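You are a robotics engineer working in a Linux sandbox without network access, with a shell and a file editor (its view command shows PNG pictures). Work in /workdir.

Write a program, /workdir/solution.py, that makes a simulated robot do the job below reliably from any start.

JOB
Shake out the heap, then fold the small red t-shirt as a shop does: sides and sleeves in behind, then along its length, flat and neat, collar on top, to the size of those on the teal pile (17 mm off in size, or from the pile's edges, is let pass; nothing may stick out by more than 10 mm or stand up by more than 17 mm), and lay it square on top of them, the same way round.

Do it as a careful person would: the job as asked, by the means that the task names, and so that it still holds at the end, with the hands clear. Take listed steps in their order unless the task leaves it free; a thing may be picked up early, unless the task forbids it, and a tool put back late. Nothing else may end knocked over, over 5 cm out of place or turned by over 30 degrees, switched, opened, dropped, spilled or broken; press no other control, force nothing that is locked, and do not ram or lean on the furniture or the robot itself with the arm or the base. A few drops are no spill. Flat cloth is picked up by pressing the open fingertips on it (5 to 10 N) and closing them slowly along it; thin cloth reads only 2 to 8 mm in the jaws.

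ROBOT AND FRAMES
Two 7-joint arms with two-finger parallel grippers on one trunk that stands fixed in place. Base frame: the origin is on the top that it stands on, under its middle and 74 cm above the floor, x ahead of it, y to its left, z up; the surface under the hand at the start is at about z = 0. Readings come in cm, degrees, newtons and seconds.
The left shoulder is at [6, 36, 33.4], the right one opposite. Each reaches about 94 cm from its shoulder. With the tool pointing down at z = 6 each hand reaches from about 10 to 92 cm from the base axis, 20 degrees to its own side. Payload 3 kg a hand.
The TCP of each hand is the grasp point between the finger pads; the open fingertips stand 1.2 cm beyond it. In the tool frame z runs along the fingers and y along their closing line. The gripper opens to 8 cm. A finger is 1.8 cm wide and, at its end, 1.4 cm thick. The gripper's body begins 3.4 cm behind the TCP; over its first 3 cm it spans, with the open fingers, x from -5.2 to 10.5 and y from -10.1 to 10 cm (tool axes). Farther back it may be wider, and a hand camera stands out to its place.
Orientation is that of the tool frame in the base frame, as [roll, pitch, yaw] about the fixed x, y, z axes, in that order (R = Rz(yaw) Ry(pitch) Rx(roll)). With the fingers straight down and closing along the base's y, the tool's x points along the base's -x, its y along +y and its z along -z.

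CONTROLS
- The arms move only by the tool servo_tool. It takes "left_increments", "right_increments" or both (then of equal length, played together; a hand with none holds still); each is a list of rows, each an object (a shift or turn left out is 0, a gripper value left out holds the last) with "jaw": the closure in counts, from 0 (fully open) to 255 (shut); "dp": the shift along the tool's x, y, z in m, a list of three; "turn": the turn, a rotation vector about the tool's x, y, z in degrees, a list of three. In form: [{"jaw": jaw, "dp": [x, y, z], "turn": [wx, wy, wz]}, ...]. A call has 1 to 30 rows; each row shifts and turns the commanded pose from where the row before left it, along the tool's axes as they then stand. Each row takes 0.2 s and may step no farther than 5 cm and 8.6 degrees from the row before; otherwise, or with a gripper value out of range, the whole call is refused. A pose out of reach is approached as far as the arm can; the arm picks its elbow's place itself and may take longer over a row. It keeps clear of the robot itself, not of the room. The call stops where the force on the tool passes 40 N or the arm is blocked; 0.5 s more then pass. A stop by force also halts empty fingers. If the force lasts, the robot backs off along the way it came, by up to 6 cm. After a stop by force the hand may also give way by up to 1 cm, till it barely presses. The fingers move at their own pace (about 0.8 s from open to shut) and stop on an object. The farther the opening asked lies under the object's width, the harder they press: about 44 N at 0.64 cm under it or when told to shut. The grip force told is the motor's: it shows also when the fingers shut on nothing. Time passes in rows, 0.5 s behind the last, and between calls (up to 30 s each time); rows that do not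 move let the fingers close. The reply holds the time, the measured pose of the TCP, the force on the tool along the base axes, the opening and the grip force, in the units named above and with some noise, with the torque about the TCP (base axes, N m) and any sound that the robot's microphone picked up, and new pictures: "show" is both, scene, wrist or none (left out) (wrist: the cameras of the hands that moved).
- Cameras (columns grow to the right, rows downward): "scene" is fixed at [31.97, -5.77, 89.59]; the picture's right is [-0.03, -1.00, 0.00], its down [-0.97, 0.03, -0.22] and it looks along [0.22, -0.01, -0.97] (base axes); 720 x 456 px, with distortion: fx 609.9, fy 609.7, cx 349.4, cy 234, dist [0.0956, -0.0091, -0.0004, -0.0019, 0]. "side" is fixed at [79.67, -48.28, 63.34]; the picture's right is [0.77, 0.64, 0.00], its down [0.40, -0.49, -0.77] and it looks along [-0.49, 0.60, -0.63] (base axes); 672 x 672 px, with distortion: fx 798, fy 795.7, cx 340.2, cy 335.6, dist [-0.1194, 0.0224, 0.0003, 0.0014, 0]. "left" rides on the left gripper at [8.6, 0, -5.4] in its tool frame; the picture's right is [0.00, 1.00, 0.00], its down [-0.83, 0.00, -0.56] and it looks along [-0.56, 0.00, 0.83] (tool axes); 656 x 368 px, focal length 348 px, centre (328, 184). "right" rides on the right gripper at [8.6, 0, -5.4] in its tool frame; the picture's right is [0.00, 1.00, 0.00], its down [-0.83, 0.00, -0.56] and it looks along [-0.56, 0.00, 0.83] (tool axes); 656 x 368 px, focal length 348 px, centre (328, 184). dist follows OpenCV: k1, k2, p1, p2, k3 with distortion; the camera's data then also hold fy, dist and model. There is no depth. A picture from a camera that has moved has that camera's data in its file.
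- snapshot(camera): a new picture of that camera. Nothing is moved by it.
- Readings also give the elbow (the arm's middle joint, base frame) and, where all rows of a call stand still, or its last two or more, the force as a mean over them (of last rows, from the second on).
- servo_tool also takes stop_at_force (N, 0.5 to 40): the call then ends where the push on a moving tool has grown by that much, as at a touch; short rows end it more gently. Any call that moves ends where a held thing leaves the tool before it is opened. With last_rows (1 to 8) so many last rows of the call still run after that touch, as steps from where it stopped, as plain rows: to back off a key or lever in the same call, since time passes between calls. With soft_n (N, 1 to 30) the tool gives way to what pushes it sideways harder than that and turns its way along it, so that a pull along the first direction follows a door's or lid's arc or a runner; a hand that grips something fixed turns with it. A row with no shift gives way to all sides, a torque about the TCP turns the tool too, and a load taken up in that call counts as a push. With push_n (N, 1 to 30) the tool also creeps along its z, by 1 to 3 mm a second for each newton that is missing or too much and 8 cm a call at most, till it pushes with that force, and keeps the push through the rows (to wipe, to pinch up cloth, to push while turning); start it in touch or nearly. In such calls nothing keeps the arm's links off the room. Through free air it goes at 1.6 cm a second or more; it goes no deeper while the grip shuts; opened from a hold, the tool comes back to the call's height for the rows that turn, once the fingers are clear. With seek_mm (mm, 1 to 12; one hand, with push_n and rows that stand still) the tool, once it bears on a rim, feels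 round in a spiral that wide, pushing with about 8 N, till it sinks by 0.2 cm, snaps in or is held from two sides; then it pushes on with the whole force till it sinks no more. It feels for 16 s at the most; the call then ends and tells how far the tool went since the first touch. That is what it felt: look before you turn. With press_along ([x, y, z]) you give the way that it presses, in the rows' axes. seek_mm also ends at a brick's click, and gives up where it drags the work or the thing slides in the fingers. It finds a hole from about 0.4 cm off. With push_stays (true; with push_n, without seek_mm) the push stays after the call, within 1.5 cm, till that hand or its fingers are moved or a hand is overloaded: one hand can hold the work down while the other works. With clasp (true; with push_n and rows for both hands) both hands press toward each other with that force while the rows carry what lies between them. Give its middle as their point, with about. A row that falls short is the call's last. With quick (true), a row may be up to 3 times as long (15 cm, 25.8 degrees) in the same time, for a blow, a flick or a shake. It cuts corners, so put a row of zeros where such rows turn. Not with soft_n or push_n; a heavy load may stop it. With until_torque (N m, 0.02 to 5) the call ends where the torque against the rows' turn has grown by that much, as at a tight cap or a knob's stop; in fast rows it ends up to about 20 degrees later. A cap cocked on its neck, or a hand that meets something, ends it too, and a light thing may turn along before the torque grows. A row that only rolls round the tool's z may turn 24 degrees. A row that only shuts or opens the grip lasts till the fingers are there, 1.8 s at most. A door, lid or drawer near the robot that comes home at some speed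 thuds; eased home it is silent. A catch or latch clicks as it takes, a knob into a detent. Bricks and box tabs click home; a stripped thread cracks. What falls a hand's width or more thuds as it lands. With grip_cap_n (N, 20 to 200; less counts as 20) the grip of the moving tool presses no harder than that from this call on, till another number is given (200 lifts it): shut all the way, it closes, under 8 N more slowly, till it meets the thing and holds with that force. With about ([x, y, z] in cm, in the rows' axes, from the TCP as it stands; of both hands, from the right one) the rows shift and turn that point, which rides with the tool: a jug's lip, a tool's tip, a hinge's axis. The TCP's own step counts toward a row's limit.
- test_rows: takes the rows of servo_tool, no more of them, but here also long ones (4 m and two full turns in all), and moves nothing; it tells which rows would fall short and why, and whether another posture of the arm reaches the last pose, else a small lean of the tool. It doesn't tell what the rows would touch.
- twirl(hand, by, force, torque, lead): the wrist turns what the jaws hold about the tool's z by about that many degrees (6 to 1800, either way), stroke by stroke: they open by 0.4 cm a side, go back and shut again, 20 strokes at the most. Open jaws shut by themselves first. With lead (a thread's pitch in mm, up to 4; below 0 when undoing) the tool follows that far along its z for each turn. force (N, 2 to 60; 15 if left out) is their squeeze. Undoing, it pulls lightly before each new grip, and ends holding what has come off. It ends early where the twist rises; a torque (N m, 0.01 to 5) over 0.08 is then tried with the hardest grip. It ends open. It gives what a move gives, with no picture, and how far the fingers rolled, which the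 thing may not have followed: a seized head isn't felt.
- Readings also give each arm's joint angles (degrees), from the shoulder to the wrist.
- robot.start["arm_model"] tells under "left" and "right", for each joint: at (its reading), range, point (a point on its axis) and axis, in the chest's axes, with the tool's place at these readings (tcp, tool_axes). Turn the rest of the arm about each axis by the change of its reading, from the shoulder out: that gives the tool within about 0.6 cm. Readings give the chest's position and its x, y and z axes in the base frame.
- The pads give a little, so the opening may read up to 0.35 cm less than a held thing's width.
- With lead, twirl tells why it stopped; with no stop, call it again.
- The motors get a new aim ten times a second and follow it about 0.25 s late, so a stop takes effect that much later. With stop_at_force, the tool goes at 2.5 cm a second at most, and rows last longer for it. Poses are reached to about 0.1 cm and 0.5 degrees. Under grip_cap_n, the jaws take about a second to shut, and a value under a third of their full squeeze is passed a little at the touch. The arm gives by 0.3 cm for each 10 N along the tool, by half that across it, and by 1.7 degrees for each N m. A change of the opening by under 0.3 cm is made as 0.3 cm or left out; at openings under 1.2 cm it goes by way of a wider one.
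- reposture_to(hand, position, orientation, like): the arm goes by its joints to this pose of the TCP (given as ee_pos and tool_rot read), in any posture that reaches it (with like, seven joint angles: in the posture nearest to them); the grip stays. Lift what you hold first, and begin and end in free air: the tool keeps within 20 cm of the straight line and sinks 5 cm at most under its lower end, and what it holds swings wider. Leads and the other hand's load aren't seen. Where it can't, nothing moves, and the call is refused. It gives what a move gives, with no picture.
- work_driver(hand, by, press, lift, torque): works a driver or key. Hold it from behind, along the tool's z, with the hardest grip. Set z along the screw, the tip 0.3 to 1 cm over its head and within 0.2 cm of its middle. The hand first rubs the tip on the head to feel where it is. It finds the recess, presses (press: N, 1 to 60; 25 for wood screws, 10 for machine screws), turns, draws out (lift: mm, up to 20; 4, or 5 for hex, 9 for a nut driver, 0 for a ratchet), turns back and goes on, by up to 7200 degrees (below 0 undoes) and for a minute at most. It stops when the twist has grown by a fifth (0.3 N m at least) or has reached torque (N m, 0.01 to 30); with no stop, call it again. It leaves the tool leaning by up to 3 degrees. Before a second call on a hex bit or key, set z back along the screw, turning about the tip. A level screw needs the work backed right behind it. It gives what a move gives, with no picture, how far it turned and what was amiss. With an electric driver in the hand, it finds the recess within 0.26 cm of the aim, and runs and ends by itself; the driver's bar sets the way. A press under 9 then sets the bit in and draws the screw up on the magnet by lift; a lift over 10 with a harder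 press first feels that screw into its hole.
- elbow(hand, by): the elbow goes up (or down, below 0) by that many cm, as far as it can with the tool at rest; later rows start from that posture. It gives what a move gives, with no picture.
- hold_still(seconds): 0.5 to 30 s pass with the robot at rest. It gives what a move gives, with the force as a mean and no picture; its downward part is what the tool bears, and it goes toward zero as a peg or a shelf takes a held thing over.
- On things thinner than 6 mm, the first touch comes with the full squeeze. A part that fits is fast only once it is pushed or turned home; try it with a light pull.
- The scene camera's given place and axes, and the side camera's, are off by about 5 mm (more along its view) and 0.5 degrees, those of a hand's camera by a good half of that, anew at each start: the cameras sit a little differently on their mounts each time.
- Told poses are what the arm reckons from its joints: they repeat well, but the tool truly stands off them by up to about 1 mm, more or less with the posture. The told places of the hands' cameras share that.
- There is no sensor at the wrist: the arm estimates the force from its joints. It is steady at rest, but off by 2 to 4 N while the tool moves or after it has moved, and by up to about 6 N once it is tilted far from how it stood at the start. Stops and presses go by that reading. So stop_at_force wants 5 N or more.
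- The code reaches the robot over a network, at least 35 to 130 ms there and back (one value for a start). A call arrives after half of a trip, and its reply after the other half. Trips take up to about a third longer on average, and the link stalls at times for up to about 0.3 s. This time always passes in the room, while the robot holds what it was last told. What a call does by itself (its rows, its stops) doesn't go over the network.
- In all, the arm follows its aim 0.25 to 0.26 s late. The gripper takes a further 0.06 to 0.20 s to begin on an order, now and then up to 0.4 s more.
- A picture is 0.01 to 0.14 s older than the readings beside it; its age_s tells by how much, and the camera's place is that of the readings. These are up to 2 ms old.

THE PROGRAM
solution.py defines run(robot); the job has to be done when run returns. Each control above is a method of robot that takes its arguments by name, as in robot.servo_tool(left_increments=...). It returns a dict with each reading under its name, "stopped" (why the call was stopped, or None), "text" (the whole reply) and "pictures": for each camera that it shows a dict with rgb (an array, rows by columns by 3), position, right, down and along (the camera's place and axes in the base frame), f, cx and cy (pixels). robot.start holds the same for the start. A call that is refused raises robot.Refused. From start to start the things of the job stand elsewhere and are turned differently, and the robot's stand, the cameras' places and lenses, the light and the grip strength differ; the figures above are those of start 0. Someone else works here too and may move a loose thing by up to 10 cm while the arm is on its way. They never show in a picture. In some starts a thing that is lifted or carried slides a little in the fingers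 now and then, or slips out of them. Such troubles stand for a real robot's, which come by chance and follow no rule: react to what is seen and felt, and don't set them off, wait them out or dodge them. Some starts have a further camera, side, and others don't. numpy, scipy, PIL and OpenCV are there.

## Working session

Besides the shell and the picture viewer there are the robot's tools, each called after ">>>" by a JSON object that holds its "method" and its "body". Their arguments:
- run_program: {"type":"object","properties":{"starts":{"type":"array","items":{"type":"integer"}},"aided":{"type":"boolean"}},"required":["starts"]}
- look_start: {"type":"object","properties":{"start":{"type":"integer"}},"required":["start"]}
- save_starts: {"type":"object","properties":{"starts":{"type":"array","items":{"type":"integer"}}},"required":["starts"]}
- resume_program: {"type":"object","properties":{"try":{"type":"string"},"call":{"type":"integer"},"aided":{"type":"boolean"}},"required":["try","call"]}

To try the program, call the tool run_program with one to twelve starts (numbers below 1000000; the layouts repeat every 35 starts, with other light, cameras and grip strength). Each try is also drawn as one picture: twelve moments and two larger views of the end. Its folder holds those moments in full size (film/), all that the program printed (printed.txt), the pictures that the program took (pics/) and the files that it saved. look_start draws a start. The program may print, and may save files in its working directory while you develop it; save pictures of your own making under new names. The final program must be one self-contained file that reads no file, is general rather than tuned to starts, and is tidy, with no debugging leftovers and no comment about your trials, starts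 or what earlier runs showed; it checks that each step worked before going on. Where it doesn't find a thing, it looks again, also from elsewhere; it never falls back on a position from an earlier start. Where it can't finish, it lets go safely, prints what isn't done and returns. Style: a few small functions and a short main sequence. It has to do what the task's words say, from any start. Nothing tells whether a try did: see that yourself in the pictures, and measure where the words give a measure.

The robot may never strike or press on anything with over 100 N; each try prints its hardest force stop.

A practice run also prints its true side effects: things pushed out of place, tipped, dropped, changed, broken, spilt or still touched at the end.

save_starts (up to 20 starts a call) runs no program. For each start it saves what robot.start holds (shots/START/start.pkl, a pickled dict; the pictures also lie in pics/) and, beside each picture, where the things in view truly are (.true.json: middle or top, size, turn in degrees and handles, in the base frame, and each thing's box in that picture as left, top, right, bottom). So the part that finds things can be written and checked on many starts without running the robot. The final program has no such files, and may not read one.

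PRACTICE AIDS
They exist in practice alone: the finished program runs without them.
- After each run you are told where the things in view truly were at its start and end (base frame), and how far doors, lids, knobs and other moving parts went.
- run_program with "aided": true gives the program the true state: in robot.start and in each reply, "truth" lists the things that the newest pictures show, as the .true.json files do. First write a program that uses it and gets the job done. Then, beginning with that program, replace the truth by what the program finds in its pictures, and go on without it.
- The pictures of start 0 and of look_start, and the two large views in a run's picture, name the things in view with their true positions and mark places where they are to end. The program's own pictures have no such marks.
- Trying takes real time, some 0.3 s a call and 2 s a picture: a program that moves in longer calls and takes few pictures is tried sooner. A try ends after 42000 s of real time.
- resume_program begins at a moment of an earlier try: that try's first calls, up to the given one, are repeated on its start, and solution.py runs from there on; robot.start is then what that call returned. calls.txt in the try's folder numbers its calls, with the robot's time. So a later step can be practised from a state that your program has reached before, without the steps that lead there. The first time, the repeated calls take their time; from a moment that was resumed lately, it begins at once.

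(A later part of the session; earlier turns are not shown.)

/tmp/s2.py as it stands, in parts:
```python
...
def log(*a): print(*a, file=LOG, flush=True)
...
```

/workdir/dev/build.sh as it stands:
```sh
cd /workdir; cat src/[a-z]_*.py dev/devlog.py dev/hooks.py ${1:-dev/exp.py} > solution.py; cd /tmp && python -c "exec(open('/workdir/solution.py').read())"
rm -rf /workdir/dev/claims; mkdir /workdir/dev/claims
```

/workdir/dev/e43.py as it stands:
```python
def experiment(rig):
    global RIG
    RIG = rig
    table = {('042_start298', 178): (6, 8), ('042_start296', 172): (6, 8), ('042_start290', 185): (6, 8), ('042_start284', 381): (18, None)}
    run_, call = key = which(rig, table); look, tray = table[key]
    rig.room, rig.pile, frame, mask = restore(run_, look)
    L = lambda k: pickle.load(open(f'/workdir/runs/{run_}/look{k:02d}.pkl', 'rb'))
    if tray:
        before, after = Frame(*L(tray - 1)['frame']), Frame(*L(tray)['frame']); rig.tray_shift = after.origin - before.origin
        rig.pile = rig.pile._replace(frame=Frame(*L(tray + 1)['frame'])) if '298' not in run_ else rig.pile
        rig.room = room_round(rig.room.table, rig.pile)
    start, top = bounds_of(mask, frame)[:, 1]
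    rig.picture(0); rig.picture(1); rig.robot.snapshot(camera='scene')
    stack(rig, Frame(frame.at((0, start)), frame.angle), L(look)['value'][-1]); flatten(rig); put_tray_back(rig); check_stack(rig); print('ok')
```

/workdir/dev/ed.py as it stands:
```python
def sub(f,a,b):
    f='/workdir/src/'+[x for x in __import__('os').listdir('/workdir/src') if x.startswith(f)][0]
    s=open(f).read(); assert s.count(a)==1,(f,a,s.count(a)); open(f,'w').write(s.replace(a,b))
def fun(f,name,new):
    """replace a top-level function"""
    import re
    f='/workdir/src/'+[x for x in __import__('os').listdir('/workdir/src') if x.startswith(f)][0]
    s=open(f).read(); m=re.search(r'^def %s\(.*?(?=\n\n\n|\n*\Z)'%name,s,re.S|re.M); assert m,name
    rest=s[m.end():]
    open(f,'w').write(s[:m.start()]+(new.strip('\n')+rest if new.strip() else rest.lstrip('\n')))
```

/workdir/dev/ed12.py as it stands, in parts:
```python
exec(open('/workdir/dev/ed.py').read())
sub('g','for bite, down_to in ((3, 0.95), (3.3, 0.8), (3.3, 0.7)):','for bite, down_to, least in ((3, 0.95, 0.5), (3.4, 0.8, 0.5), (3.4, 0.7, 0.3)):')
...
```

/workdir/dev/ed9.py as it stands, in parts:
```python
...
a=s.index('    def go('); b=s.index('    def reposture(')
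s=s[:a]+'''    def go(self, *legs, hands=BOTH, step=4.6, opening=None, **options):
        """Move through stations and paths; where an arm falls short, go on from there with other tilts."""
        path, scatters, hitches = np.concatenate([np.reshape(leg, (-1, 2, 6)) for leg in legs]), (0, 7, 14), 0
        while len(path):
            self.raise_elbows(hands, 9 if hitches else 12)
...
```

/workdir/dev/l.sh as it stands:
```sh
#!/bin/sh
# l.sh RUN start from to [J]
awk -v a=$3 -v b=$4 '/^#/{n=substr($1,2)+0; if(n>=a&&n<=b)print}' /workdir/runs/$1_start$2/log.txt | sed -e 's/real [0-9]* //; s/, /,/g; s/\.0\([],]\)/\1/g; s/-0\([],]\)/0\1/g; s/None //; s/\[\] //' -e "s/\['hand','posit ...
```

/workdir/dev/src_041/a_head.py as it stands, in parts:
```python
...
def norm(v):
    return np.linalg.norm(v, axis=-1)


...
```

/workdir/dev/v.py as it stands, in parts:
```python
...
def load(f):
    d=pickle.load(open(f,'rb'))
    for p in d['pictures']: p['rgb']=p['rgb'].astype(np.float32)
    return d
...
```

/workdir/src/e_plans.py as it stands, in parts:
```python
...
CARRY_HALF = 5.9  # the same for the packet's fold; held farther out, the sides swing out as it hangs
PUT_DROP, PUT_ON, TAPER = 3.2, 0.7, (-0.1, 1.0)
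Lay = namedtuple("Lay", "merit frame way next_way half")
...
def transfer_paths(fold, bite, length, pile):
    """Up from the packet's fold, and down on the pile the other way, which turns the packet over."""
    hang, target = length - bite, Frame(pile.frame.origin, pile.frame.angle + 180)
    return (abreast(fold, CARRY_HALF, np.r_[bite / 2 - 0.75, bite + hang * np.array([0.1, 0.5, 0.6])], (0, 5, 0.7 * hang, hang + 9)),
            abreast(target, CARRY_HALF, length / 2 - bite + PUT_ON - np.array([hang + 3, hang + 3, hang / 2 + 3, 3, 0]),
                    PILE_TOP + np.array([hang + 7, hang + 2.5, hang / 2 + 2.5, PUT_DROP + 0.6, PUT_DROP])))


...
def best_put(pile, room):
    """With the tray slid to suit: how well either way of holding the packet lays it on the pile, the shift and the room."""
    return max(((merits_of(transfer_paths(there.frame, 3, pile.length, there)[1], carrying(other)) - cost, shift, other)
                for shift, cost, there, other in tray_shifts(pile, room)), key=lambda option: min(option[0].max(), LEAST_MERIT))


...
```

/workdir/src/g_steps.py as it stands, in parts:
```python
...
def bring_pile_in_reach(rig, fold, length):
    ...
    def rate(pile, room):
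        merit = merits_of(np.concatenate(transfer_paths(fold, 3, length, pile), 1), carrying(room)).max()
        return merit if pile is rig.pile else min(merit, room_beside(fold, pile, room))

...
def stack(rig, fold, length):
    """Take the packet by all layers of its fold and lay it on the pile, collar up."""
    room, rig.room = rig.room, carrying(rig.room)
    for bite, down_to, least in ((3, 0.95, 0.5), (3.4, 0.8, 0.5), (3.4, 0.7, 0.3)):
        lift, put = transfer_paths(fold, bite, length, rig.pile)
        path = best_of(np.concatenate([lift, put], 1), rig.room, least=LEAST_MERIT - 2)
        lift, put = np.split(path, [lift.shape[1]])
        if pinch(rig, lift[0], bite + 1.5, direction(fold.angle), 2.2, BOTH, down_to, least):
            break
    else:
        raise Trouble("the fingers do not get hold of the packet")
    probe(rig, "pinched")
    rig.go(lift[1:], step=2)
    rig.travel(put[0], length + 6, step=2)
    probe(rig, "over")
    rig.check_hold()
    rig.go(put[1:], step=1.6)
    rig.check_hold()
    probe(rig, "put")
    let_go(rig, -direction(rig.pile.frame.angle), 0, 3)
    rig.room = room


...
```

>>> {"method": "resume_program", "body": {"try": "042_start296", "call": 172, "aided": true}}

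```text
start 296: the program ran to its end; ended at 447 s after 72 calls; force stops 0; side effects: none; picture: runs/045_start296/film.png
truly, at the start (base frame, cm): small red t-shirt middle [61.8, -2.4, 3.1], its own corners (two of the hem, then the upper outer ends) [[62.7, 0.9, 0.8], [60.7, -0.8, 0.1], [51.4, -2.3, 0.1], [71.6, -5.8, 0.2]], the middle of its top edge [60.8, -7.0, 0.2], 21% lying open; folded teal t-shirt middle [31.4, 15.9, 3.6], turned 131.0 degrees; folded teal t-shirt middle [30.5, 15.4, 1.5], turned 128.0 degrees; t-shirt tray middle [31.3, 15.2, 0.5], turned 130.0 degrees
truly, at the end (base frame, cm): small red t-shirt middle [32.0, 16.0, 5.8], its own corners (two of the hem, then the upper outer ends) [[32.1, 2.8, 4.7], [21.2, 16.3, 4.8], [26.2, 16.1, 5.7], [26.2, 12.8, 6.0]], the middle of its top edge [23.5, 7.6, 4.8], 31% lying open; folded teal t-shirt middle [31.9, 16.0, 3.6], turned 130.0 degrees; folded teal t-shirt middle [31.1, 15.5, 1.5], turned 127.0 degrees; t-shirt tray middle [31.8, 15.4, 0.5], turned 129.0 degrees
TROUBLE 72 the shirt is not square on the pile
```

```bash
cd /workdir; python dev/t45.py 045; sh dev/l.sh 045 296 1 45; python dev/n.py 045
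```

```text
045/296 a0  10  14 dL   0  22 dR -14   6 end   4   6 g 0.71 0.35 u[-1  2] [-7  5] [-10   7] W 22.3 L 23.8 du 0.2
#4 l [55.9,-8.7,17.2,-88.2,0.6,-19.9] g7.96 r [40.6,-56,32,45,0.1,0.1] g2.46 repos
#5 l [55.9,-8.6,17.2,-88.2,0.6,-19.9] g7.96 r [56.5,-29.3,17.1,91.5,-0.4,14.1] g2.46 repos
#7 l [56,-12.7,7.1,-88.6,0.3,-10.3] g4.46 r [56.3,-25.4,7.1,91.7,-0.3,14.1] g4.44 3 servo
#9 l [56,-12.7,2.1,-88.1,0.1,-9.8] g4.46 r [56.3,-25.3,2.1,91.7,-0.3,14.1] g4.44 6 servo
#10 l [56,-12.8,1.4,-88.1,0.1,-9.8] g4.46 r [56.3,-25,1,91.7,0,14] g4.44 ['push_n'] 7 servo
#11 l [56,-12.9,1.1,-88.1,0.3,-9.8] g4.44 r [56.4,-25,1,91.6,0.2,14] g4.44 ['push_n'] 4 servo
#12 l [56,-12.9,1,-88.1,0.4,-9.9] g4.46 r [56.4,-25,1,91.6,0.2,14] g4.44 ['push_n'] 6 servo
#13 l [58.2,-12.9,1,-88.2,0.7,-10] g0.9 r [58.6,-24.9,1,92,-0.1,14.2] g0.71 10 servo
#14 l [58.2,-12.8,1.6,-88.1,0.6,-9.9] g0.81 r [58.5,-24.9,1.6,91.9,-0.3,14.2] g0.6 1 servo
#18 l [69.4,-12.7,27.5,-88.4,0.4,-31.9] g0.76 r [69.7,-24.5,27.5,91.5,-0.4,0.1] g0.39 16 servo
#20 l [27.6,1.2,29.6,-48.1,6.9,-7.5] g0.74 r [35.5,-7.6,29.6,131.8,-13,14.8] g0.37 23 servo
#23 l [27.6,1.2,29.6,-48.1,6.8,-7.6] g0.74 r [35.5,-7.6,29.6,131.8,-13,14.8] g0.37 ['hand','by'] 0 elbow
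#25 l [43.7,15.6,7.4,-48.2,-0.6,-19.8] g0.71 r [51.4,6.9,7.4,131.8,-13.7,14.9] g0.35 21 servo
#28 l [44.8,16.6,15.4,-48.2,-1,-19.9] g3.01 r [52.5,7.8,15.3,131.7,-13.6,14.8] g3.06 9 servo
#29 l [44.8,16.6,15.4,-48.3,-1,-19.9] g3.01 r [40.6,-56,32,44.7,-0.1,0.1] g3.06 repos
#30 l [41.4,-5.1,24.1,-48.4,-0.1,-0.1] g3.01 r [40.6,-56,32,44.8,-0.1,0.1] g3.06 repos
#32 l [41.4,-5,14.3,-47.8,-0.2,0.1] g2.02 r [40.6,-56,32,44.8,-0.1,0.1] g3.06 3 servo
#34 l [41.4,-5.2,9.3,-48.4,0.2,0.2] g2.02 r [40.6,-56,32,44.8,-0.1,0.1] g3.06 6 servo
#36 l [41.3,-5.1,9.1,-48.4,0,-0.4] g2.02 r [40.6,-56,32,44.8,-0.1,0.1] g3.06 1 servo
#37 l [50.5,8.5,9.3,-48.1,0.1,-0.1] g2.02 r [40.6,-56,32,44.8,-0.1,0.1] g3.06 30 servo
#39 l [47.7,5.9,9.3,-48.3,0.1,-0.1] g2.02 r [40.6,-56,32,44.8,-0.1,0.1] g3.06 1 servo
#40 l [33.3,3.8,9.2,-48.4,0,-0.5] g2.02 r [40.7,-56,32,44.8,-0.1,0.1] g3.06 30 servo
#42 l [36.4,6.4,9.2,-48.5,-0.1,-0.1] g2.02 r [40.6,-56,32,44.8,-0.1,0.1] g3.06 1 servo
#43 l [39.6,14.9,9.2,-48.5,-0.1,-0.1] g2.02 r [40.6,-56,32,44.8,-0.1,0.1] g3.06 30 servo
#45 l [36.7,12.2,9.2,-48.5,0,0.1] g2.02 r [40.6,-56,32,44.8,-0.1,0.1] g3.06 1 servo
296 MOVED 61 [-8.9 10.4] 0.0 
   PILE72 [[22.34 23.81] [20.75 22.75] [-1.53 0.58 1.89 1.65] [0.72 0.1 0.87 0.95] 0.8] top 7.6
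```

```bash
cd /workdir && cat dev/v.py | head -40; ls runs/045_start296 runs/045_start296/film runs/045_start296/pics; grep -E "NOTE (pinched|over|put)" runs/045_start296/log.txt | cut -c1-220; python dev/v.py 042 296 290 284 309 tags=side,length,pile
```

```text
"""v.py RUN starts... [--tags a,b] : top views of saved looks in the shirt's frame"""
import pickle, sys, glob, cv2, numpy as np
exec(''.join(open(f).read() for f in sorted(glob.glob('/workdir/src/[a-z]_*.py'))))
np.set_printoptions(precision=1,suppress=True,linewidth=200)
def load(f):
    d=pickle.load(open(f,'rb'))
    for p in d['pictures']: p['rgb']=p['rgb'].astype(np.float32)
    return d
def top(d,S=7,u=(-28,28),v=(-8,46),z=0.3,which=None,mark=True):
    fr=Frame(*d['frame']) if 'frame' in d else Frame(MAP_XY[d['mask']].mean(0)-(19,0),0)
    uv=np.stack(np.meshgrid(np.arange(u[1],u[0],-1/S),np.arange(v[1],v[0],-1/S)),-1); xy=fr.at(uv)
    im=np.zeros(xy.shape[:2]+(3,)); w=np.zeros(xy.shape[:2])-1e9
    for i,p in enumerate(d['pictures']):
        if which is not None and i!=which: continue
        c,seen=sample(p,xy,z); q=np.where(seen,-norm(xy-p['position'][:2])*(len(d['pictures'])>2)-i*0.01,-1e8); m=q>w; im[m]=c[m]; w[m]=q[m]
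    im=np.clip(im*np.array([215,200,170]),0,255).astype(np.uint8)[:,:,::-1].copy()
    px=lambda q:(int((u[1]-q[0])*S),int((v[1]-q[1])*S))
    t=d['truth']
    if t and mark:
        for i,c in enumerate(t['own_corners']+[t['neck']]):
            cv2.circle(im,px(fr.local(np.array(c[:2]))),3,[(255,0,0),(255,255,0),(0,255,0),(0,255,255),(255,255,255)][i],-1)
    return im
def sheet(ims,n,out='/workdir/viz/a.jpg'):
    ims=ims+[ims[0]*0]*(-len(ims)%n)
    cv2.imwrite(out,np.vstack([np.hstack(ims[i:i+n]) for i in range(0,len(ims),n)]),[1,88])
if __name__=='__main__':
    a=[x for x in sys.argv[1:] if '=' not in x]; o=dict(x.split('=') for x in sys.argv[1:] if '=' in x)
    ims=[]
    for s in a[1:]:
        for f in sorted(glob.glob(f'/workdir/runs/{a[0]}_start{s}/look*.pkl')):
            d=load(f)
            if 'tags' in o and not any(d['tag'].startswith(t) for t in o['tags'].split(',')): continue
            im=top(d,float(o.get('S',7)),eval(o.get('u','(-28,28)')),eval(o.get('v','(-8,46)')),float(o.get('z',0.3)),mark='nomark' not in o)
            cv2.putText(im,f"{s}/{f[-6:-4]} {d['tag']} {d['truth'] and d['truth']['lies_open']}",(3,14),0,0.5,(0,0,0),1); ims.append(im)
    sheet(ims,int(o.get('n',4)))
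runs/045_start296:
calls.txt
film
film.png
log.txt
look00.pkl
look01.pkl
look02.pkl
pics
printed.txt
room.pkl
solution.py

runs/045_start296/film:
00_330s.png
01_330s.png
02_330s.png
03_349s.png
04_371s.png
05_371s.png
06_396s.png
07_396s.png
08_418s.png
09_440s.png
10_440s.png
11_447s.png

runs/045_start296/pics:
205_left.json
205_left.png
206_left.json
206_left.png
207_right.json
207_right.png
208_scene.json
208_scene.png
220_left.json
220_left.png
221_right.json
221_right.png
227_left.json
227_left.png
228_right.json
228_right.png
232_left.json
232_left.png
233_right.json
233_right.png
259_left.json
259_left.png
261_left.json
261_left.png
275_left.json
275_left.png
278_left.json
278_left.png
280_left.json
280_left.png
282_left.json
282_left.png
NOTE pinched 16 z [1.63 1.65] tilt [10 14] [[-0.7 17.2 0.9] [1.9 17.2 0.4] [1.6 7.6 1.5] [3.1 11.9 1.2] [0 18.6 0.2]]
NOTE over 22 z [29.58 29.61] tilt [10 20] [[-6.9 0.1 9.7] [5.4 1.8 10.2] [3.2 0.4 16.2] [1.1 0.3 12.7] [0.3 -2.5 7.6]]
NOTE put 27 z [7.39 7.37] tilt [20 20] [[-9.8 -17.2 4.9] [7 -16.1 5] [3.9 -12.5 6.6] [1.4 -14.9 6.4] [-0.5 -20.5 4.8]]
```

View /workdir/viz/a.jpg

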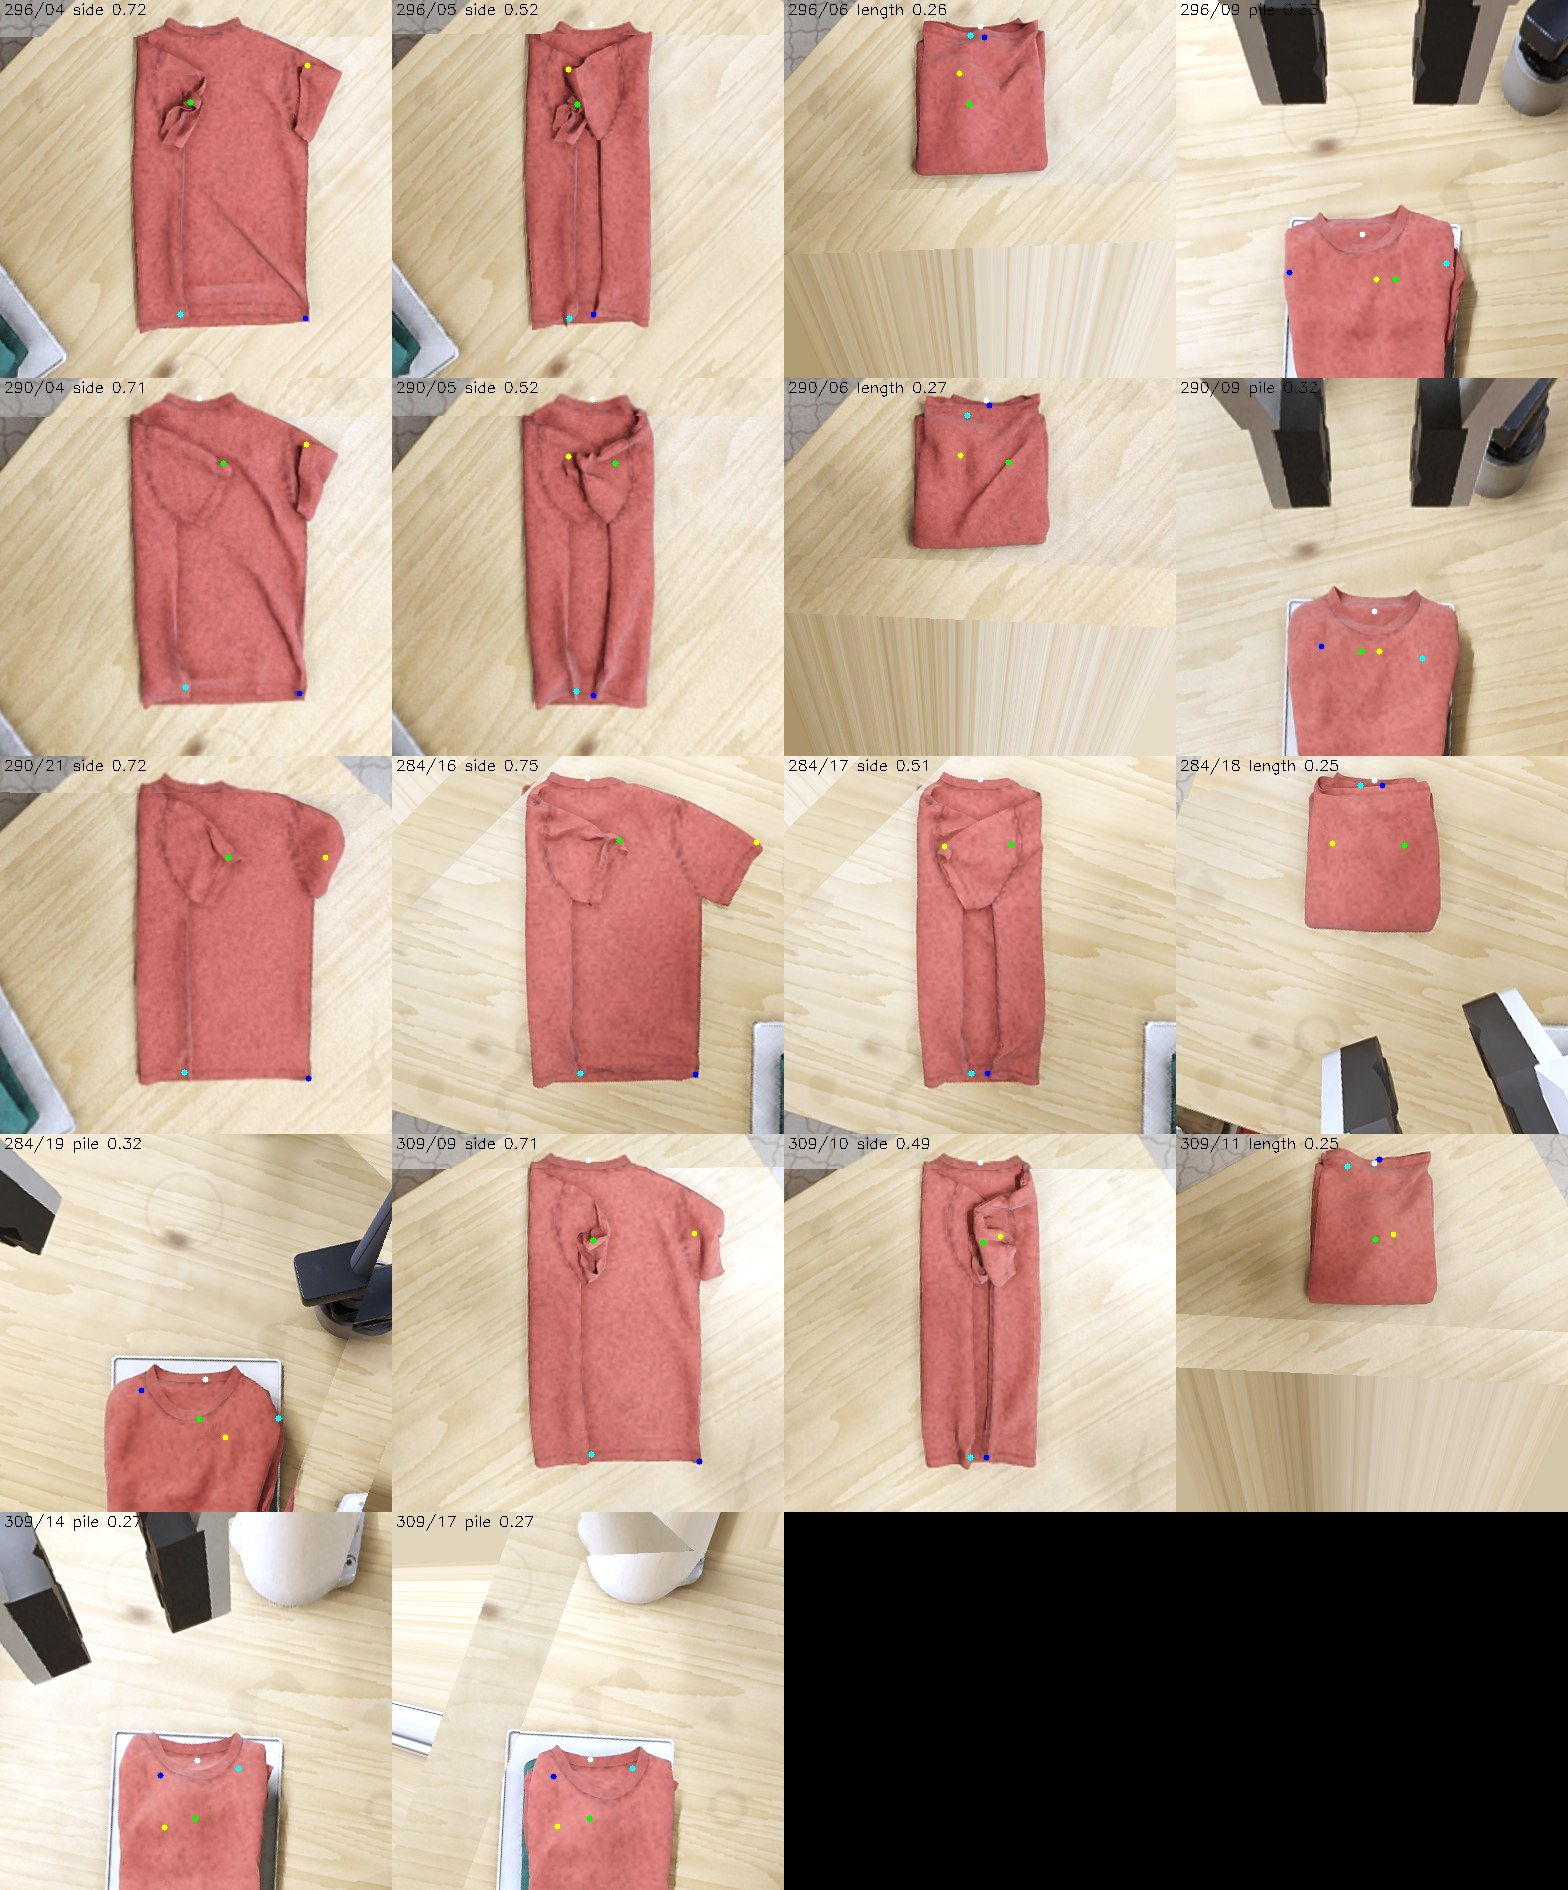

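```bash
cd /workdir && cat > dev/t51.py <<'E'
import sys,re,glob,cv2,numpy as np,os
rows=[]
for r in sys.argv[1:]:
    d=f'runs/{r}'; L=open(d+'/log.txt').read(); fs=sorted(glob.glob(d+'/pics/*.png'),key=lambda f:int(os.path.basename(f).split('_')[0]))
    import json
    ims=[]
    for tag in ('pinched','over'):
        i=L.index('NOTE '+tag); line=[l for l in L[:i].split('\n') if l.startswith('#')][-1]
        p=np.array([eval(x) for x in re.findall(r' [lr] (\[[^\]]*\])',line)])
        for h,n in enumerate(('left','right')):
            c=[(abs(np.linalg.norm(np.array(json.load(open(f[:-4]+'.json'))['position'])-p[h,:3])-10.85),f) for f in fs if n in f]
            im=cv2.resize(cv2.imread(min(c)[1]),(492,276)); cv2.putText(im,r+' '+tag+' '+n,(3,14),0,0.5,(0,0,0),1); ims.append(im)
    rows.append(np.hstack(ims))
cv2.imwrite('viz/a.jpg',np.vstack(rows),[1,88])
E
python dev/t51.py 045_start296 042_start290 042_start309 042_start299
```

```text
(no output)
```

View /workdir/viz/a.jpg

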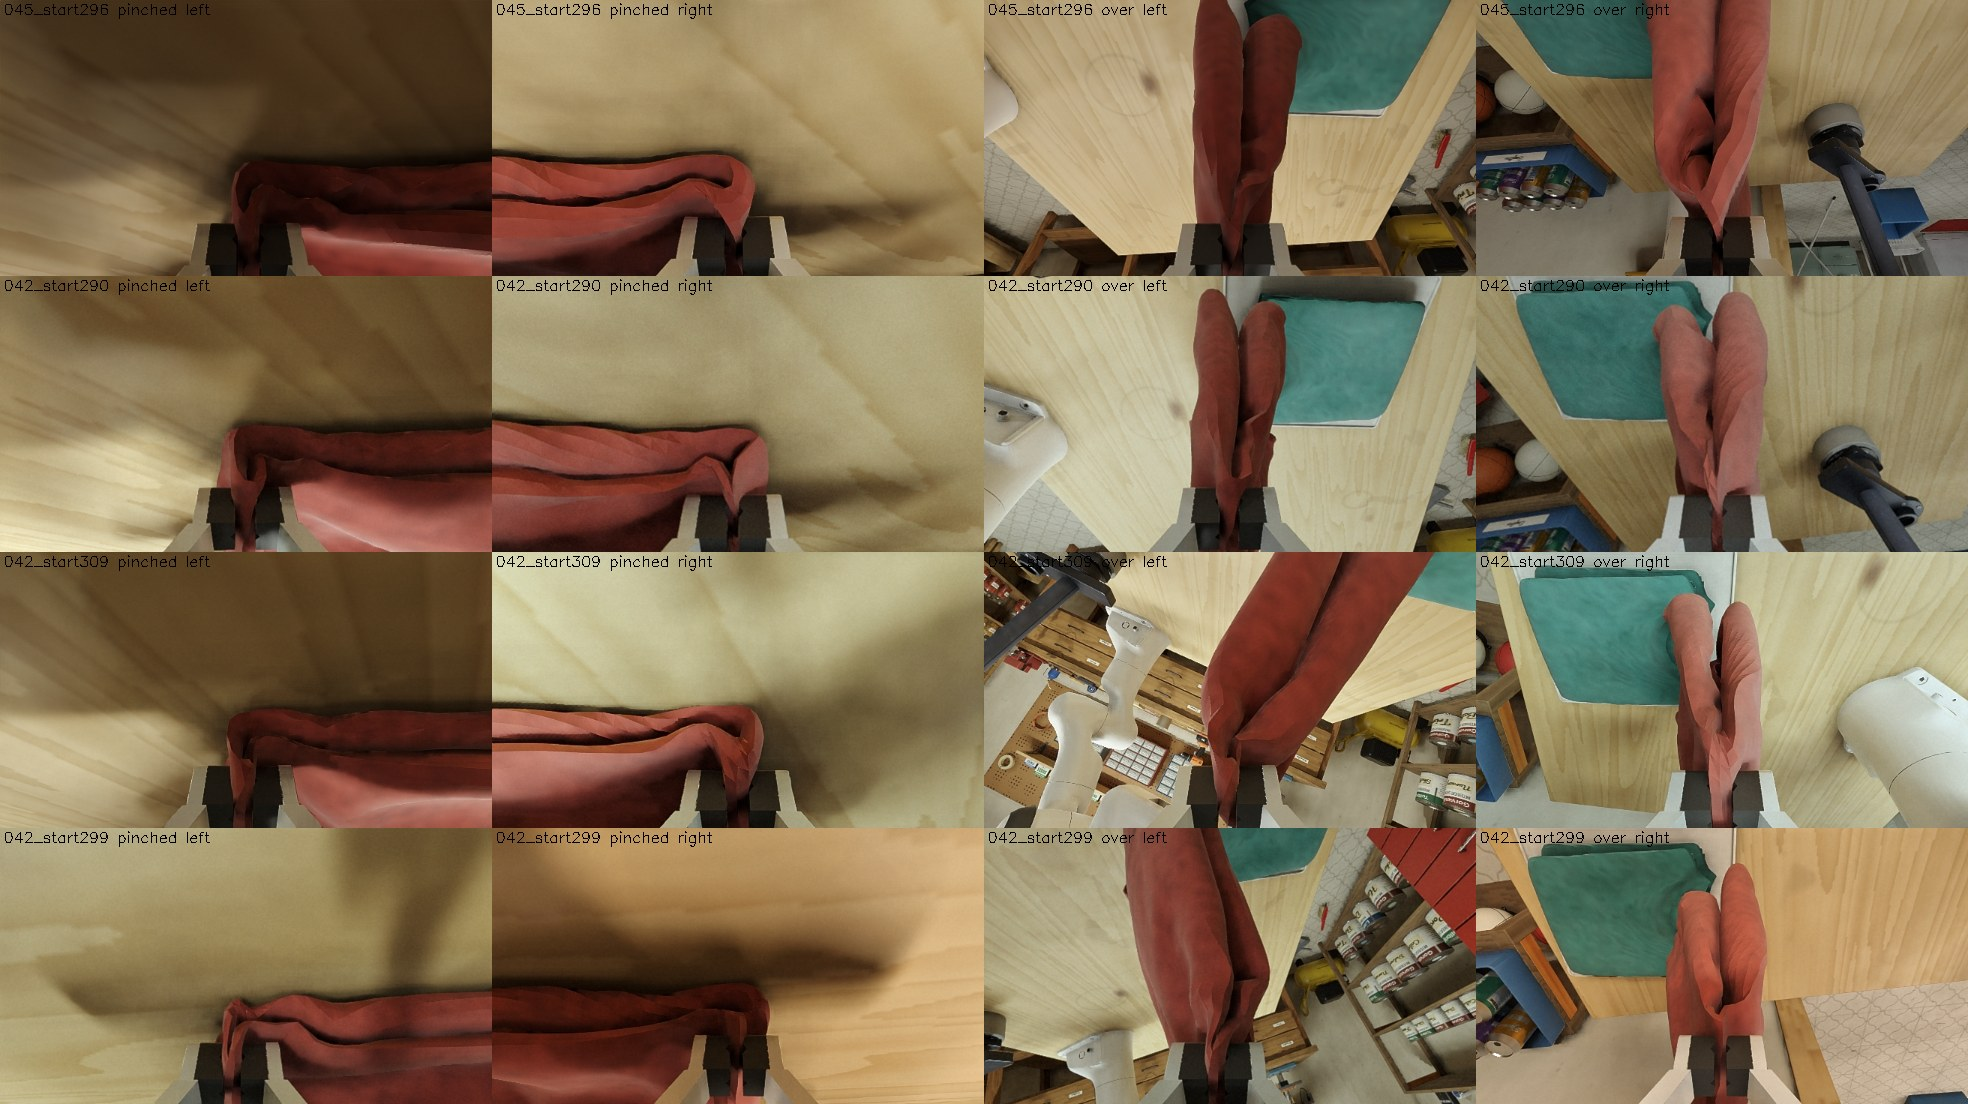

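```bash
cd /workdir && for r in 045_start296 042_start296 042_start309; do awk '/^#/{s+=$3; c=$5} END{print FILENAME, s, c}' runs/$r/log.txt; done; ls -l --time-style=full-iso runs/042_start*/film.png runs/043*/film.png runs/044*/film.png runs/045*/film.png runs/045*/room.pkl | awk '{print $7,$9}'; cat > dev/t52.py <<'E'
import re,glob,sys,numpy as np
for f in sorted(sum([glob.glob(f'/workdir/runs/{r}_start*/log.txt') for r in sys.argv[1:]],[])):
    H=[]
    for l in open(f):
        if l.startswith('#'):
            p=np.array([eval(x) for x in re.findall(r' [lr] (\[[^\]]*\])',l)]); g=[float(x) for x in re.findall(r' g(-?[\d.]+)',l)]; H.append((p[:,2],g))
        if l.startswith('NOTE pinched'): o='%s z %s %s shut %s up %s'%(f[14:17]+'/'+f[23:26],H[-3][0],H[-2][0],H[-2][1],H[-1][1])
        if l.startswith('NOTE put'):
            x=np.array([float(v) for v in re.findall(r'-?\d+\.?\d*',l.split('[[')[1])]).reshape(5,3); print(o,'end',H[-1][1],'u L/R',np.sort(x[:2,0])[::-1].round())
E
python dev/t52.py 03? 04?
```

```text
runs/045_start296/log.txt 1511 447.2
runs/042_start296/log.txt 5166 759.9
runs/042_start309/log.txt 5644 669.2
00:00:00.000000000 runs/042_start284/film.png
00:00:00.000000000 runs/042_start290/film.png
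00:00:00.000000000 runs/042_start296/film.png
00:00:00.000000000 runs/042_start298/film.png
00:00:00.000000000 runs/042_start299/film.png
00:00:00.000000000 runs/042_start309/film.png
00:00:00.000000000 runs/043_start296/film.png
00:00:00.000000000 runs/044_start290/film.png
00:00:00.000000000 runs/045_start296/film.png
20:32:38.940902380 runs/045_start296/room.pkl
035/210 z [0.9 0.8] [0.9 0.9] shut [0.77, 0.77] up [0.74, 0.75] end [0.74, 0.75] u L/R [ 4. -4.]
035/213 z [1.1 0.9] [1.1 1. ] shut [0.9, 0.76] up [0.41, 0.73] end [0.38, 0.57] u L/R [ 7. -3.]
035/215 z [0.9 0.9] [1.  0.9] shut [0.84, 0.73] up [0.77, 0.73] end [0.73, 0.7] u L/R [ 3. -5.]
035/218 z [1.  0.9] [1.  0.9] shut [0.82, 0.67] up [0.74, 0.65] end [0.7, 0.62] u L/R [ 3. -7.]
035/219 z [0.9 1. ] [0.9 0.9] shut [0.76, 0.89] up [0.49, 0.84] end [0.46, 0.84] u L/R [ 5. -5.]
035/235 z [0.9 0.9] [1. 1.] shut [3.49, 3.8] up [0.82, 0.25] end [0.69, 0.22] u L/R [ 6. -9.]
036/247 z [0.9 0.9] [1.  0.9] shut [0.8, 0.76] up [0.7, 0.66] end [0.68, 0.62] u L/R [ 4. -5.]
036/249 z [1. 1.] [1. 1.] shut [0.2, 0.79] up [0.2, 0.77] end [0.18, 0.66] u L/R [  9. -10.]
036/251 z [1.  0.9] [1.1 0.9] shut [0.81, 0.85] up [0.74, 0.8] end [0.71, 0.8] u L/R [ 4. -4.]
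036/257 z [1. 1.] [1. 1.] shut [0.8, 0.65] up [0.77, 0.37] end [0.49, 0.35] u L/R [ 4. -4.]
036/260 z [1.  0.9] [1. 1.] shut [0.84, 0.84] up [0.82, 0.74] end [0.8, 0.7] u L/R [ 4. -5.]
036/260 z [1.  0.9] [1.  0.8] shut [0.82, 0.86] up [0.68, 0.78] end [0.68, 0.78] u L/R [ 2. -5.]
036/274 z [1.  0.9] [1.  0.9] shut [0.79, 0.79] up [0.74, 0.74] end [0.65, 0.72] u L/R [ 4. -5.]
036/278 z [1.  0.9] [1. 1.] shut [0.81, 0.89] up [0.78, 0.78] end [0.78, 0.78] u L/R [ 3. -6.]
038/284 z [0.9 0.9] [0.9 0.9] shut [0.78, 0.63] up [0.76, 0.63] end [0.69, 0.57] u L/R [  2. -10.]
038/284 z [0.8 1. ] [0.8 1. ] shut [0.84, 0.8] up [0.8, 0.8] end [0.73, 0.73] u L/R [ 4. -9.]
038/290 z [0.9 0.9] [1.  0.9] shut [0.76, 0.72] up [0.72, 0.34] end [0.68, 0.27] u L/R [ 12. -11.]
038/290 z [0.8 0.9] [0.9 1. ] shut [3.19, 3.27] up [0.76, 0.65] end [0.72, 0.65] u L/R [ 9. -4.]
038/300 z [0.9 0.9] [0.9 0.8] shut [0.75, 0.75] up [0.7, 0.7] end [0.67, 0.7] u L/R [ 2. -7.]
038/307 z [0.9 0.9] [0.9 0.9] shut [0.8, 0.46] up [0.76, 0.42] end [0.72, 0.42] u L/R [ 2. -5.]
038/310 z [1.  0.9] [1.1 0.9] shut [0.73, 0.45] up [0.7, 0.42] end [0.67, 0.39] u L/R [ 5. -4.]
038/313 z [1.1 0.9] [1.1 0.9] shut [0.84, 0.56] up [0.8, 0.56] end [0.8, 0.56] u L/R [ 5. -6.]
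042/284 z [1.  1.1] [1.  1.1] shut [0.8, 0.78] up [0.4, 0.4] end [0.34, 0.34] u L/R [  8. -12.]
042/290 z [1. 1.] [1.  1.1] shut [0.8, 0.68] up [0.76, 0.38] end [0.72, 0.34] u L/R [ 7. -7.]
042/296 z [1.1 1. ] [1.1 1. ] shut [0.81, 0.76] up [0.74, 0.62] end [0.67, 0.39] u L/R [ 10. -12.]
042/298 z [1.1 1. ] [1.1 1. ] shut [0.72, 0.78] up [0.72, 0.75] end [0.67, 0.72] u L/R [ 7. -6.]
042/299 z [1.  1.1] [1.  1.1] shut [0.66, 0.87] up [0.64, 0.49] end [0.61, 0.45] u L/R [ 3. -2.]
042/309 z [0.9 0.9] [0.9 1. ] shut [0.71, 0.82] up [0.68, 0.75] end [0.65, 0.71] u L/R [ 6. -5.]
045/296 z [1. 1.] [1. 1.] shut [0.9, 0.71] up [0.81, 0.6] end [0.71, 0.35] u L/R [  7. -10.]
```

```bash
cd /workdir && sed -i 's/((3, 0.95, 0.5), (3.4, 0.8, 0.5), (3.4, 0.7, 0.3))/((4, 0.8, 0.55), (4.4, 0.7, 0.5), (4.4, 0.7, 0.3))/' src/g_steps.py && sed 's/; flatten(rig); put_tray_back(rig); check_stack(rig)//' dev/e43.py > dev/e44.py && sh dev/build.sh dev/e44.py
```

```text
(no output)
```

>>> {"method": "resume_program", "body": {"try": "042_start296", "call": 172, "aided": true}}

```text
start 296: the program ran to its end; ended at 363 s after 27 calls; force stops 0; side effects: tee tray was pushed out of place; picture: runs/046_start296/film.png
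truly, at the start (base frame, cm): small red t-shirt middle [61.8, -2.4, 3.1], its own corners (two of the hem, then the upper outer ends) [[62.7, 0.9, 0.8], [60.7, -0.8, 0.1], [51.4, -2.3, 0.1], [71.6, -5.8, 0.2]], the middle of its top edge [60.8, -7.0, 0.2], 21% lying open; folded teal t-shirt middle [31.4, 15.9, 3.6], turned 131.0 degrees; folded teal t-shirt middle [30.5, 15.4, 1.5], turned 128.0 degrees; t-shirt tray middle [31.3, 15.2, 0.5], turned 130.0 degrees
truly, at the end (base frame, cm): small red t-shirt middle [41.7, 6.3, 6.6], its own corners (two of the hem, then the upper outer ends) [[38.6, -0.1, 6.5], [35.5, 6.8, 6.4], [39.1, 6.1, 7.1], [37.3, 3.7, 6.5]], the middle of its top edge [32.2, -2.0, 4.9], 26% lying open; folded teal t-shirt middle [40.9, 5.6, 3.6], turned 130.0 degrees; folded teal t-shirt middle [40.0, 5.0, 1.5], turned 128.0 degrees; t-shirt tray middle [40.8, 4.9, 0.5], turned 129.0 degrees
ok
```

```bash
cd /workdir; python dev/t52.py 046; sh dev/l.sh 046 296 9 45; grep -E "NOTE (pinched|over|put)" runs/046_start296/log.txt | cut -c1-220; python dev/t51.py 045_start296 046_start296
```

```text
046/296 z [1. 1.] [1. 1.] shut [0.85, 0.76] up [0.81, 0.76] end [0.76, 0.69] u L/R [ 4. -3.]
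#9 l [56.5,-12.6,2.1,-88.5,0.2,-10.2] g5.45 r [56.8,-25.4,2.1,91.6,-0.7,14.1] g5.45 6 servo
#10 l [56.4,-12.7,1.4,-88.5,0.2,-10.2] g5.45 r [56.9,-25.1,1,91.7,-0.2,13.9] g5.43 ['push_n'] 7 servo
#11 l [56.5,-12.8,1.2,-88.5,0.3,-10.2] g5.45 r [56.9,-25.1,1,91.7,-0.1,13.9] g5.43 ['push_n'] 4 servo
#12 l [56.5,-12.8,1,-88.5,0.5,-10.2] g5.45 r [56.9,-25.1,1,91.7,0,13.9] g5.43 ['push_n'] 6 servo
#13 l [59.1,-12.9,1,-88.3,0.4,-9.8] g0.85 r [59.6,-24.9,1,91.7,-0.4,14.3] g0.76 10 servo
#14 l [59.2,-12.8,1.6,-88.3,0.4,-9.7] g0.81 r [59.5,-24.9,1.6,91.6,-0.5,14.3] g0.76 1 servo
#18 l [69.8,-12.5,26.4,-88.5,0.9,-32.1] g0.81 r [70,-24.3,26.4,91.8,0,-0.1] g0.76 16 servo
#20 l [27.6,1.2,28.8,-48.1,6.4,-7.9] g0.78 r [35.5,-7.5,28.7,131.7,-13,14.8] g0.69 24 servo
#24 l [42.9,15,7.5,-48.1,-3.2,-9.4] g0.76 r [50.6,6.2,7.4,131.6,-21.3,23.8] g0.69 22 servo
#27 l [43.9,16,15.5,-48.2,-2.8,-9.3] g2.97 r [51.8,7.1,15.4,131.8,-21.3,23.6] g2.97 9 servo
NOTE pinched 16 z [1.61 1.63] tilt [10 14] [[-0.6 16 0.9] [2 16 0.4] [1.7 6.3 1.5] [3.3 10.7 1.2] [0.3 17.4 0.2]]
NOTE over 22 z [28.81 28.68] tilt [10 20] [[-1.7 3.6 11.2] [3 2.6 11.6] [1.7 0.2 19.6] [2.3 0.9 14.7] [1.2 -2.4 7.5]]
NOTE put 26 z [7.51 7.36] tilt [10 32] [[-2.6 -13 6.6] [4.5 -10.7 6.4] [1.6 -8.5 7.1] [1.2 -11.5 6.6] [0.2 -19.2 4.8]]
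```

View /workdir/viz/a.jpg

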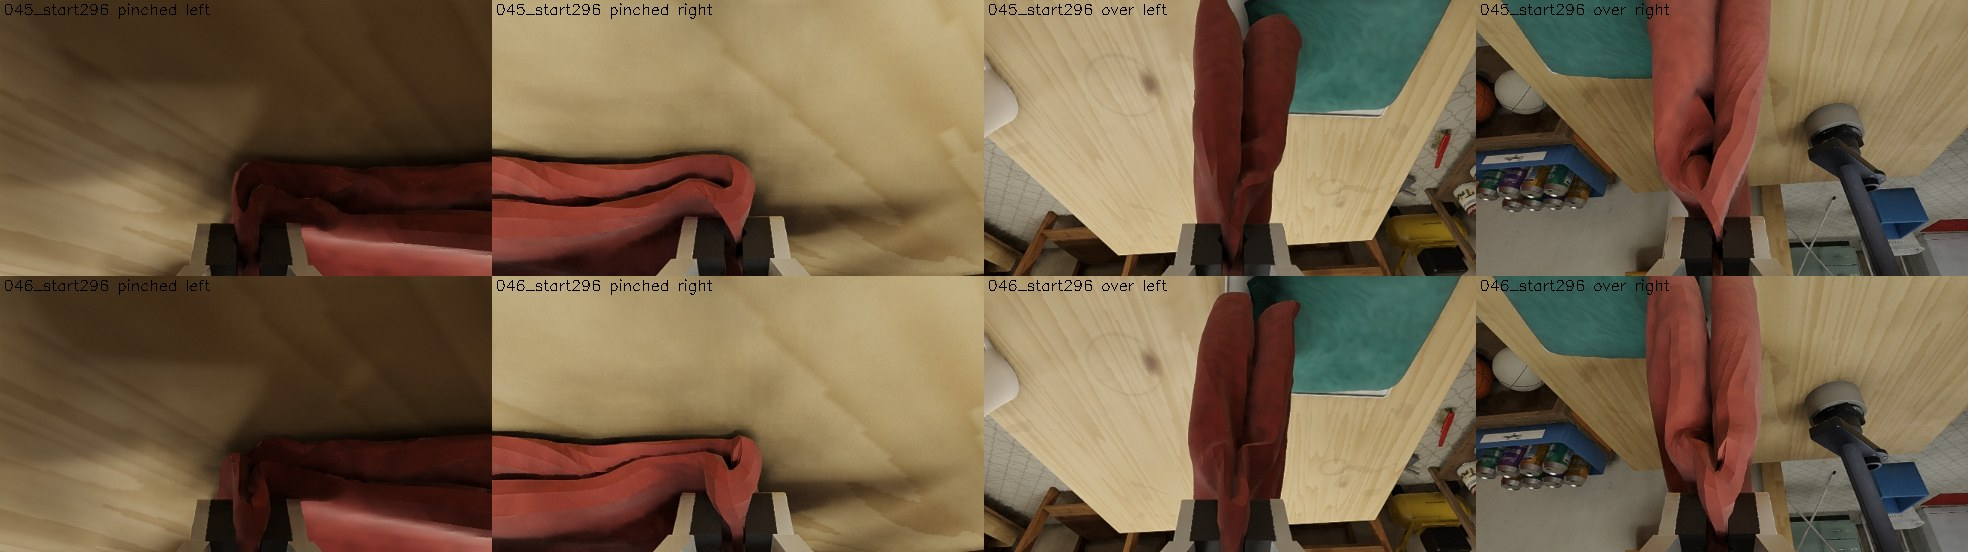

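```bash
cd /workdir && cat > dev/ed13.py <<'E'
exec(open('/workdir/dev/ed.py').read())
sub('e','np.array([hang + 3, hang + 3, hang / 2 + 3, 3, 0])','np.array([hang + 3, hang + 4, hang - 2, 3, 0])')
sub('e','np.array([hang + 7, hang + 2.5, hang / 2 + 2.5, PUT_DROP + 0.6, PUT_DROP])','np.array([hang + 8, hang, hang - 2.5, PUT_DROP + 0.6, PUT_DROP])')
sub('e','PUT_DROP, PUT_ON, TAPER','''PACKET_BITE = 4.0  # so much of the fold goes between the fingers; with less, its inner layers slip out
PUT_DROP, PUT_ON, TAPER''')
sub('e','transfer_paths(there.frame, 3,','transfer_paths(there.frame, PACKET_BITE,')
sub('e','transfer_paths(fold, 3,','transfer_paths(fold, PACKET_BITE,')
sub('g','transfer_paths(fold, 3,','transfer_paths(fold, PACKET_BITE,')
sub('g','((4, 0.8, 0.55), (4.4, 0.7, 0.5), (4.4, 0.7, 0.3))','((PACKET_BITE, 0.8, 0.55), (PACKET_BITE + 0.4, 0.7, 0.5), (PACKET_BITE + 0.4, 0.7, 0.3))')
E
python dev/ed13.py; sed 's/; put_tray_back(rig)//' dev/e43.py > dev/e44.py; sh dev/build.sh dev/e44.py
```

```text
(no output)
```

>>> {"method": "resume_program", "body": {"try": "042_start296", "call": 172, "aided": true}}

```text
start 296: the program ran to its end; ended at 411 s after 53 calls; force stops 0; side effects: tee tray was pushed out of place; picture: runs/047_start296/film.png
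truly, at the start (base frame, cm): small red t-shirt middle [61.8, -2.4, 3.1], its own corners (two of the hem, then the upper outer ends) [[62.7, 0.9, 0.8], [60.7, -0.8, 0.1], [51.4, -2.3, 0.1], [71.6, -5.8, 0.2]], the middle of its top edge [60.8, -7.0, 0.2], 21% lying open; folded teal t-shirt middle [31.4, 15.9, 3.6], turned 131.0 degrees; folded teal t-shirt middle [30.5, 15.4, 1.5], turned 128.0 degrees; t-shirt tray middle [31.3, 15.2, 0.5], turned 130.0 degrees
truly, at the end (base frame, cm): small red t-shirt middle [41.7, 6.1, 6.0], its own corners (two of the hem, then the upper outer ends) [[37.6, -1.3, 4.8], [34.3, 3.5, 5.0], [38.6, 5.2, 6.3], [37.4, 4.4, 5.9]], the middle of its top edge [31.7, -2.7, 4.5], 28% lying open; folded teal t-shirt middle [40.9, 5.6, 3.6], turned 130.0 degrees; folded teal t-shirt middle [40.0, 5.0, 1.5], turned 128.0 degrees; t-shirt tray middle [40.8, 4.9, 0.5], turned 129.0 degrees
TROUBLE 53 the shirt is not square on the pile
```

```bash
cd /workdir; python dev/t52.py 047; grep -E "NOTE (pinched|over|put)" runs/047_start296/log.txt | cut -c1-220; python dev/n.py 047; cat dev/p.sh; sh dev/p.sh 047 296
```

```text
047/296 z [0.9 0.9] [1.  0.9] shut [0.87, 0.69] up [0.81, 0.67] end [0.78, 0.53] u L/R [ 3. -2.]
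NOTE pinched 16 z [1.43 1.47] tilt [10 14] [[-0.7 16 0.9] [1.9 16 0.4] [1.7 6.3 1.5] [3.2 10.7 1.2] [0.2 17.3 0.2]]
NOTE over 22 z [29.58 29.56] tilt [10 20] [[-1.2 2.1 12.1] [3.1 2.7 12.3] [2.1 0.5 20.2] [2.2 1.6 16.3] [1.1 -2.6 8.4]]
NOTE put 27 z [7.38 7.35] tilt [10 32] [[-1.7 -14.3 5.3] [3.1 -13.8 5.2] [2.1 -8.8 7.2] [2.2 -10.8 6.2] [0.7 -19.8 4.4]]
296 PILE53 [[18.35 25.16] [17.9 23.35] [0.27 -0.06 -0.31 2.37] [0.07 0.13 0.37 1.68] 1.1] top 8.2
#!/bin/sh
# p.sh RUN starts : packets on the table and on the pile
cd /workdir; python - "$@" <<'F'
exec(open('/workdir/dev/v.py').read().split("if __name__")[0])
ims=[]
for s in sys.argv[2:]:
    for f in sorted(glob.glob(f'/workdir/runs/{sys.argv[1]}_start{s}/look*.pkl')):
        d=load(f)
        if d['tag'] in('length','pile'):
            v=(15,45) if d['tag']=='length' else (-15,15)
            im=top(d,9,(-14,14),v,1.2 if d['tag']=='length' else 5.6,mark=False); cv2.putText(im,f"{s}/{f[-6:-4]} top {d['truth'] and d['truth']['top_z']}",(3,14),0,0.5,(0,0,0),1); ims.append(im)
sheet(ims,min(6,len(ims)))
F
```

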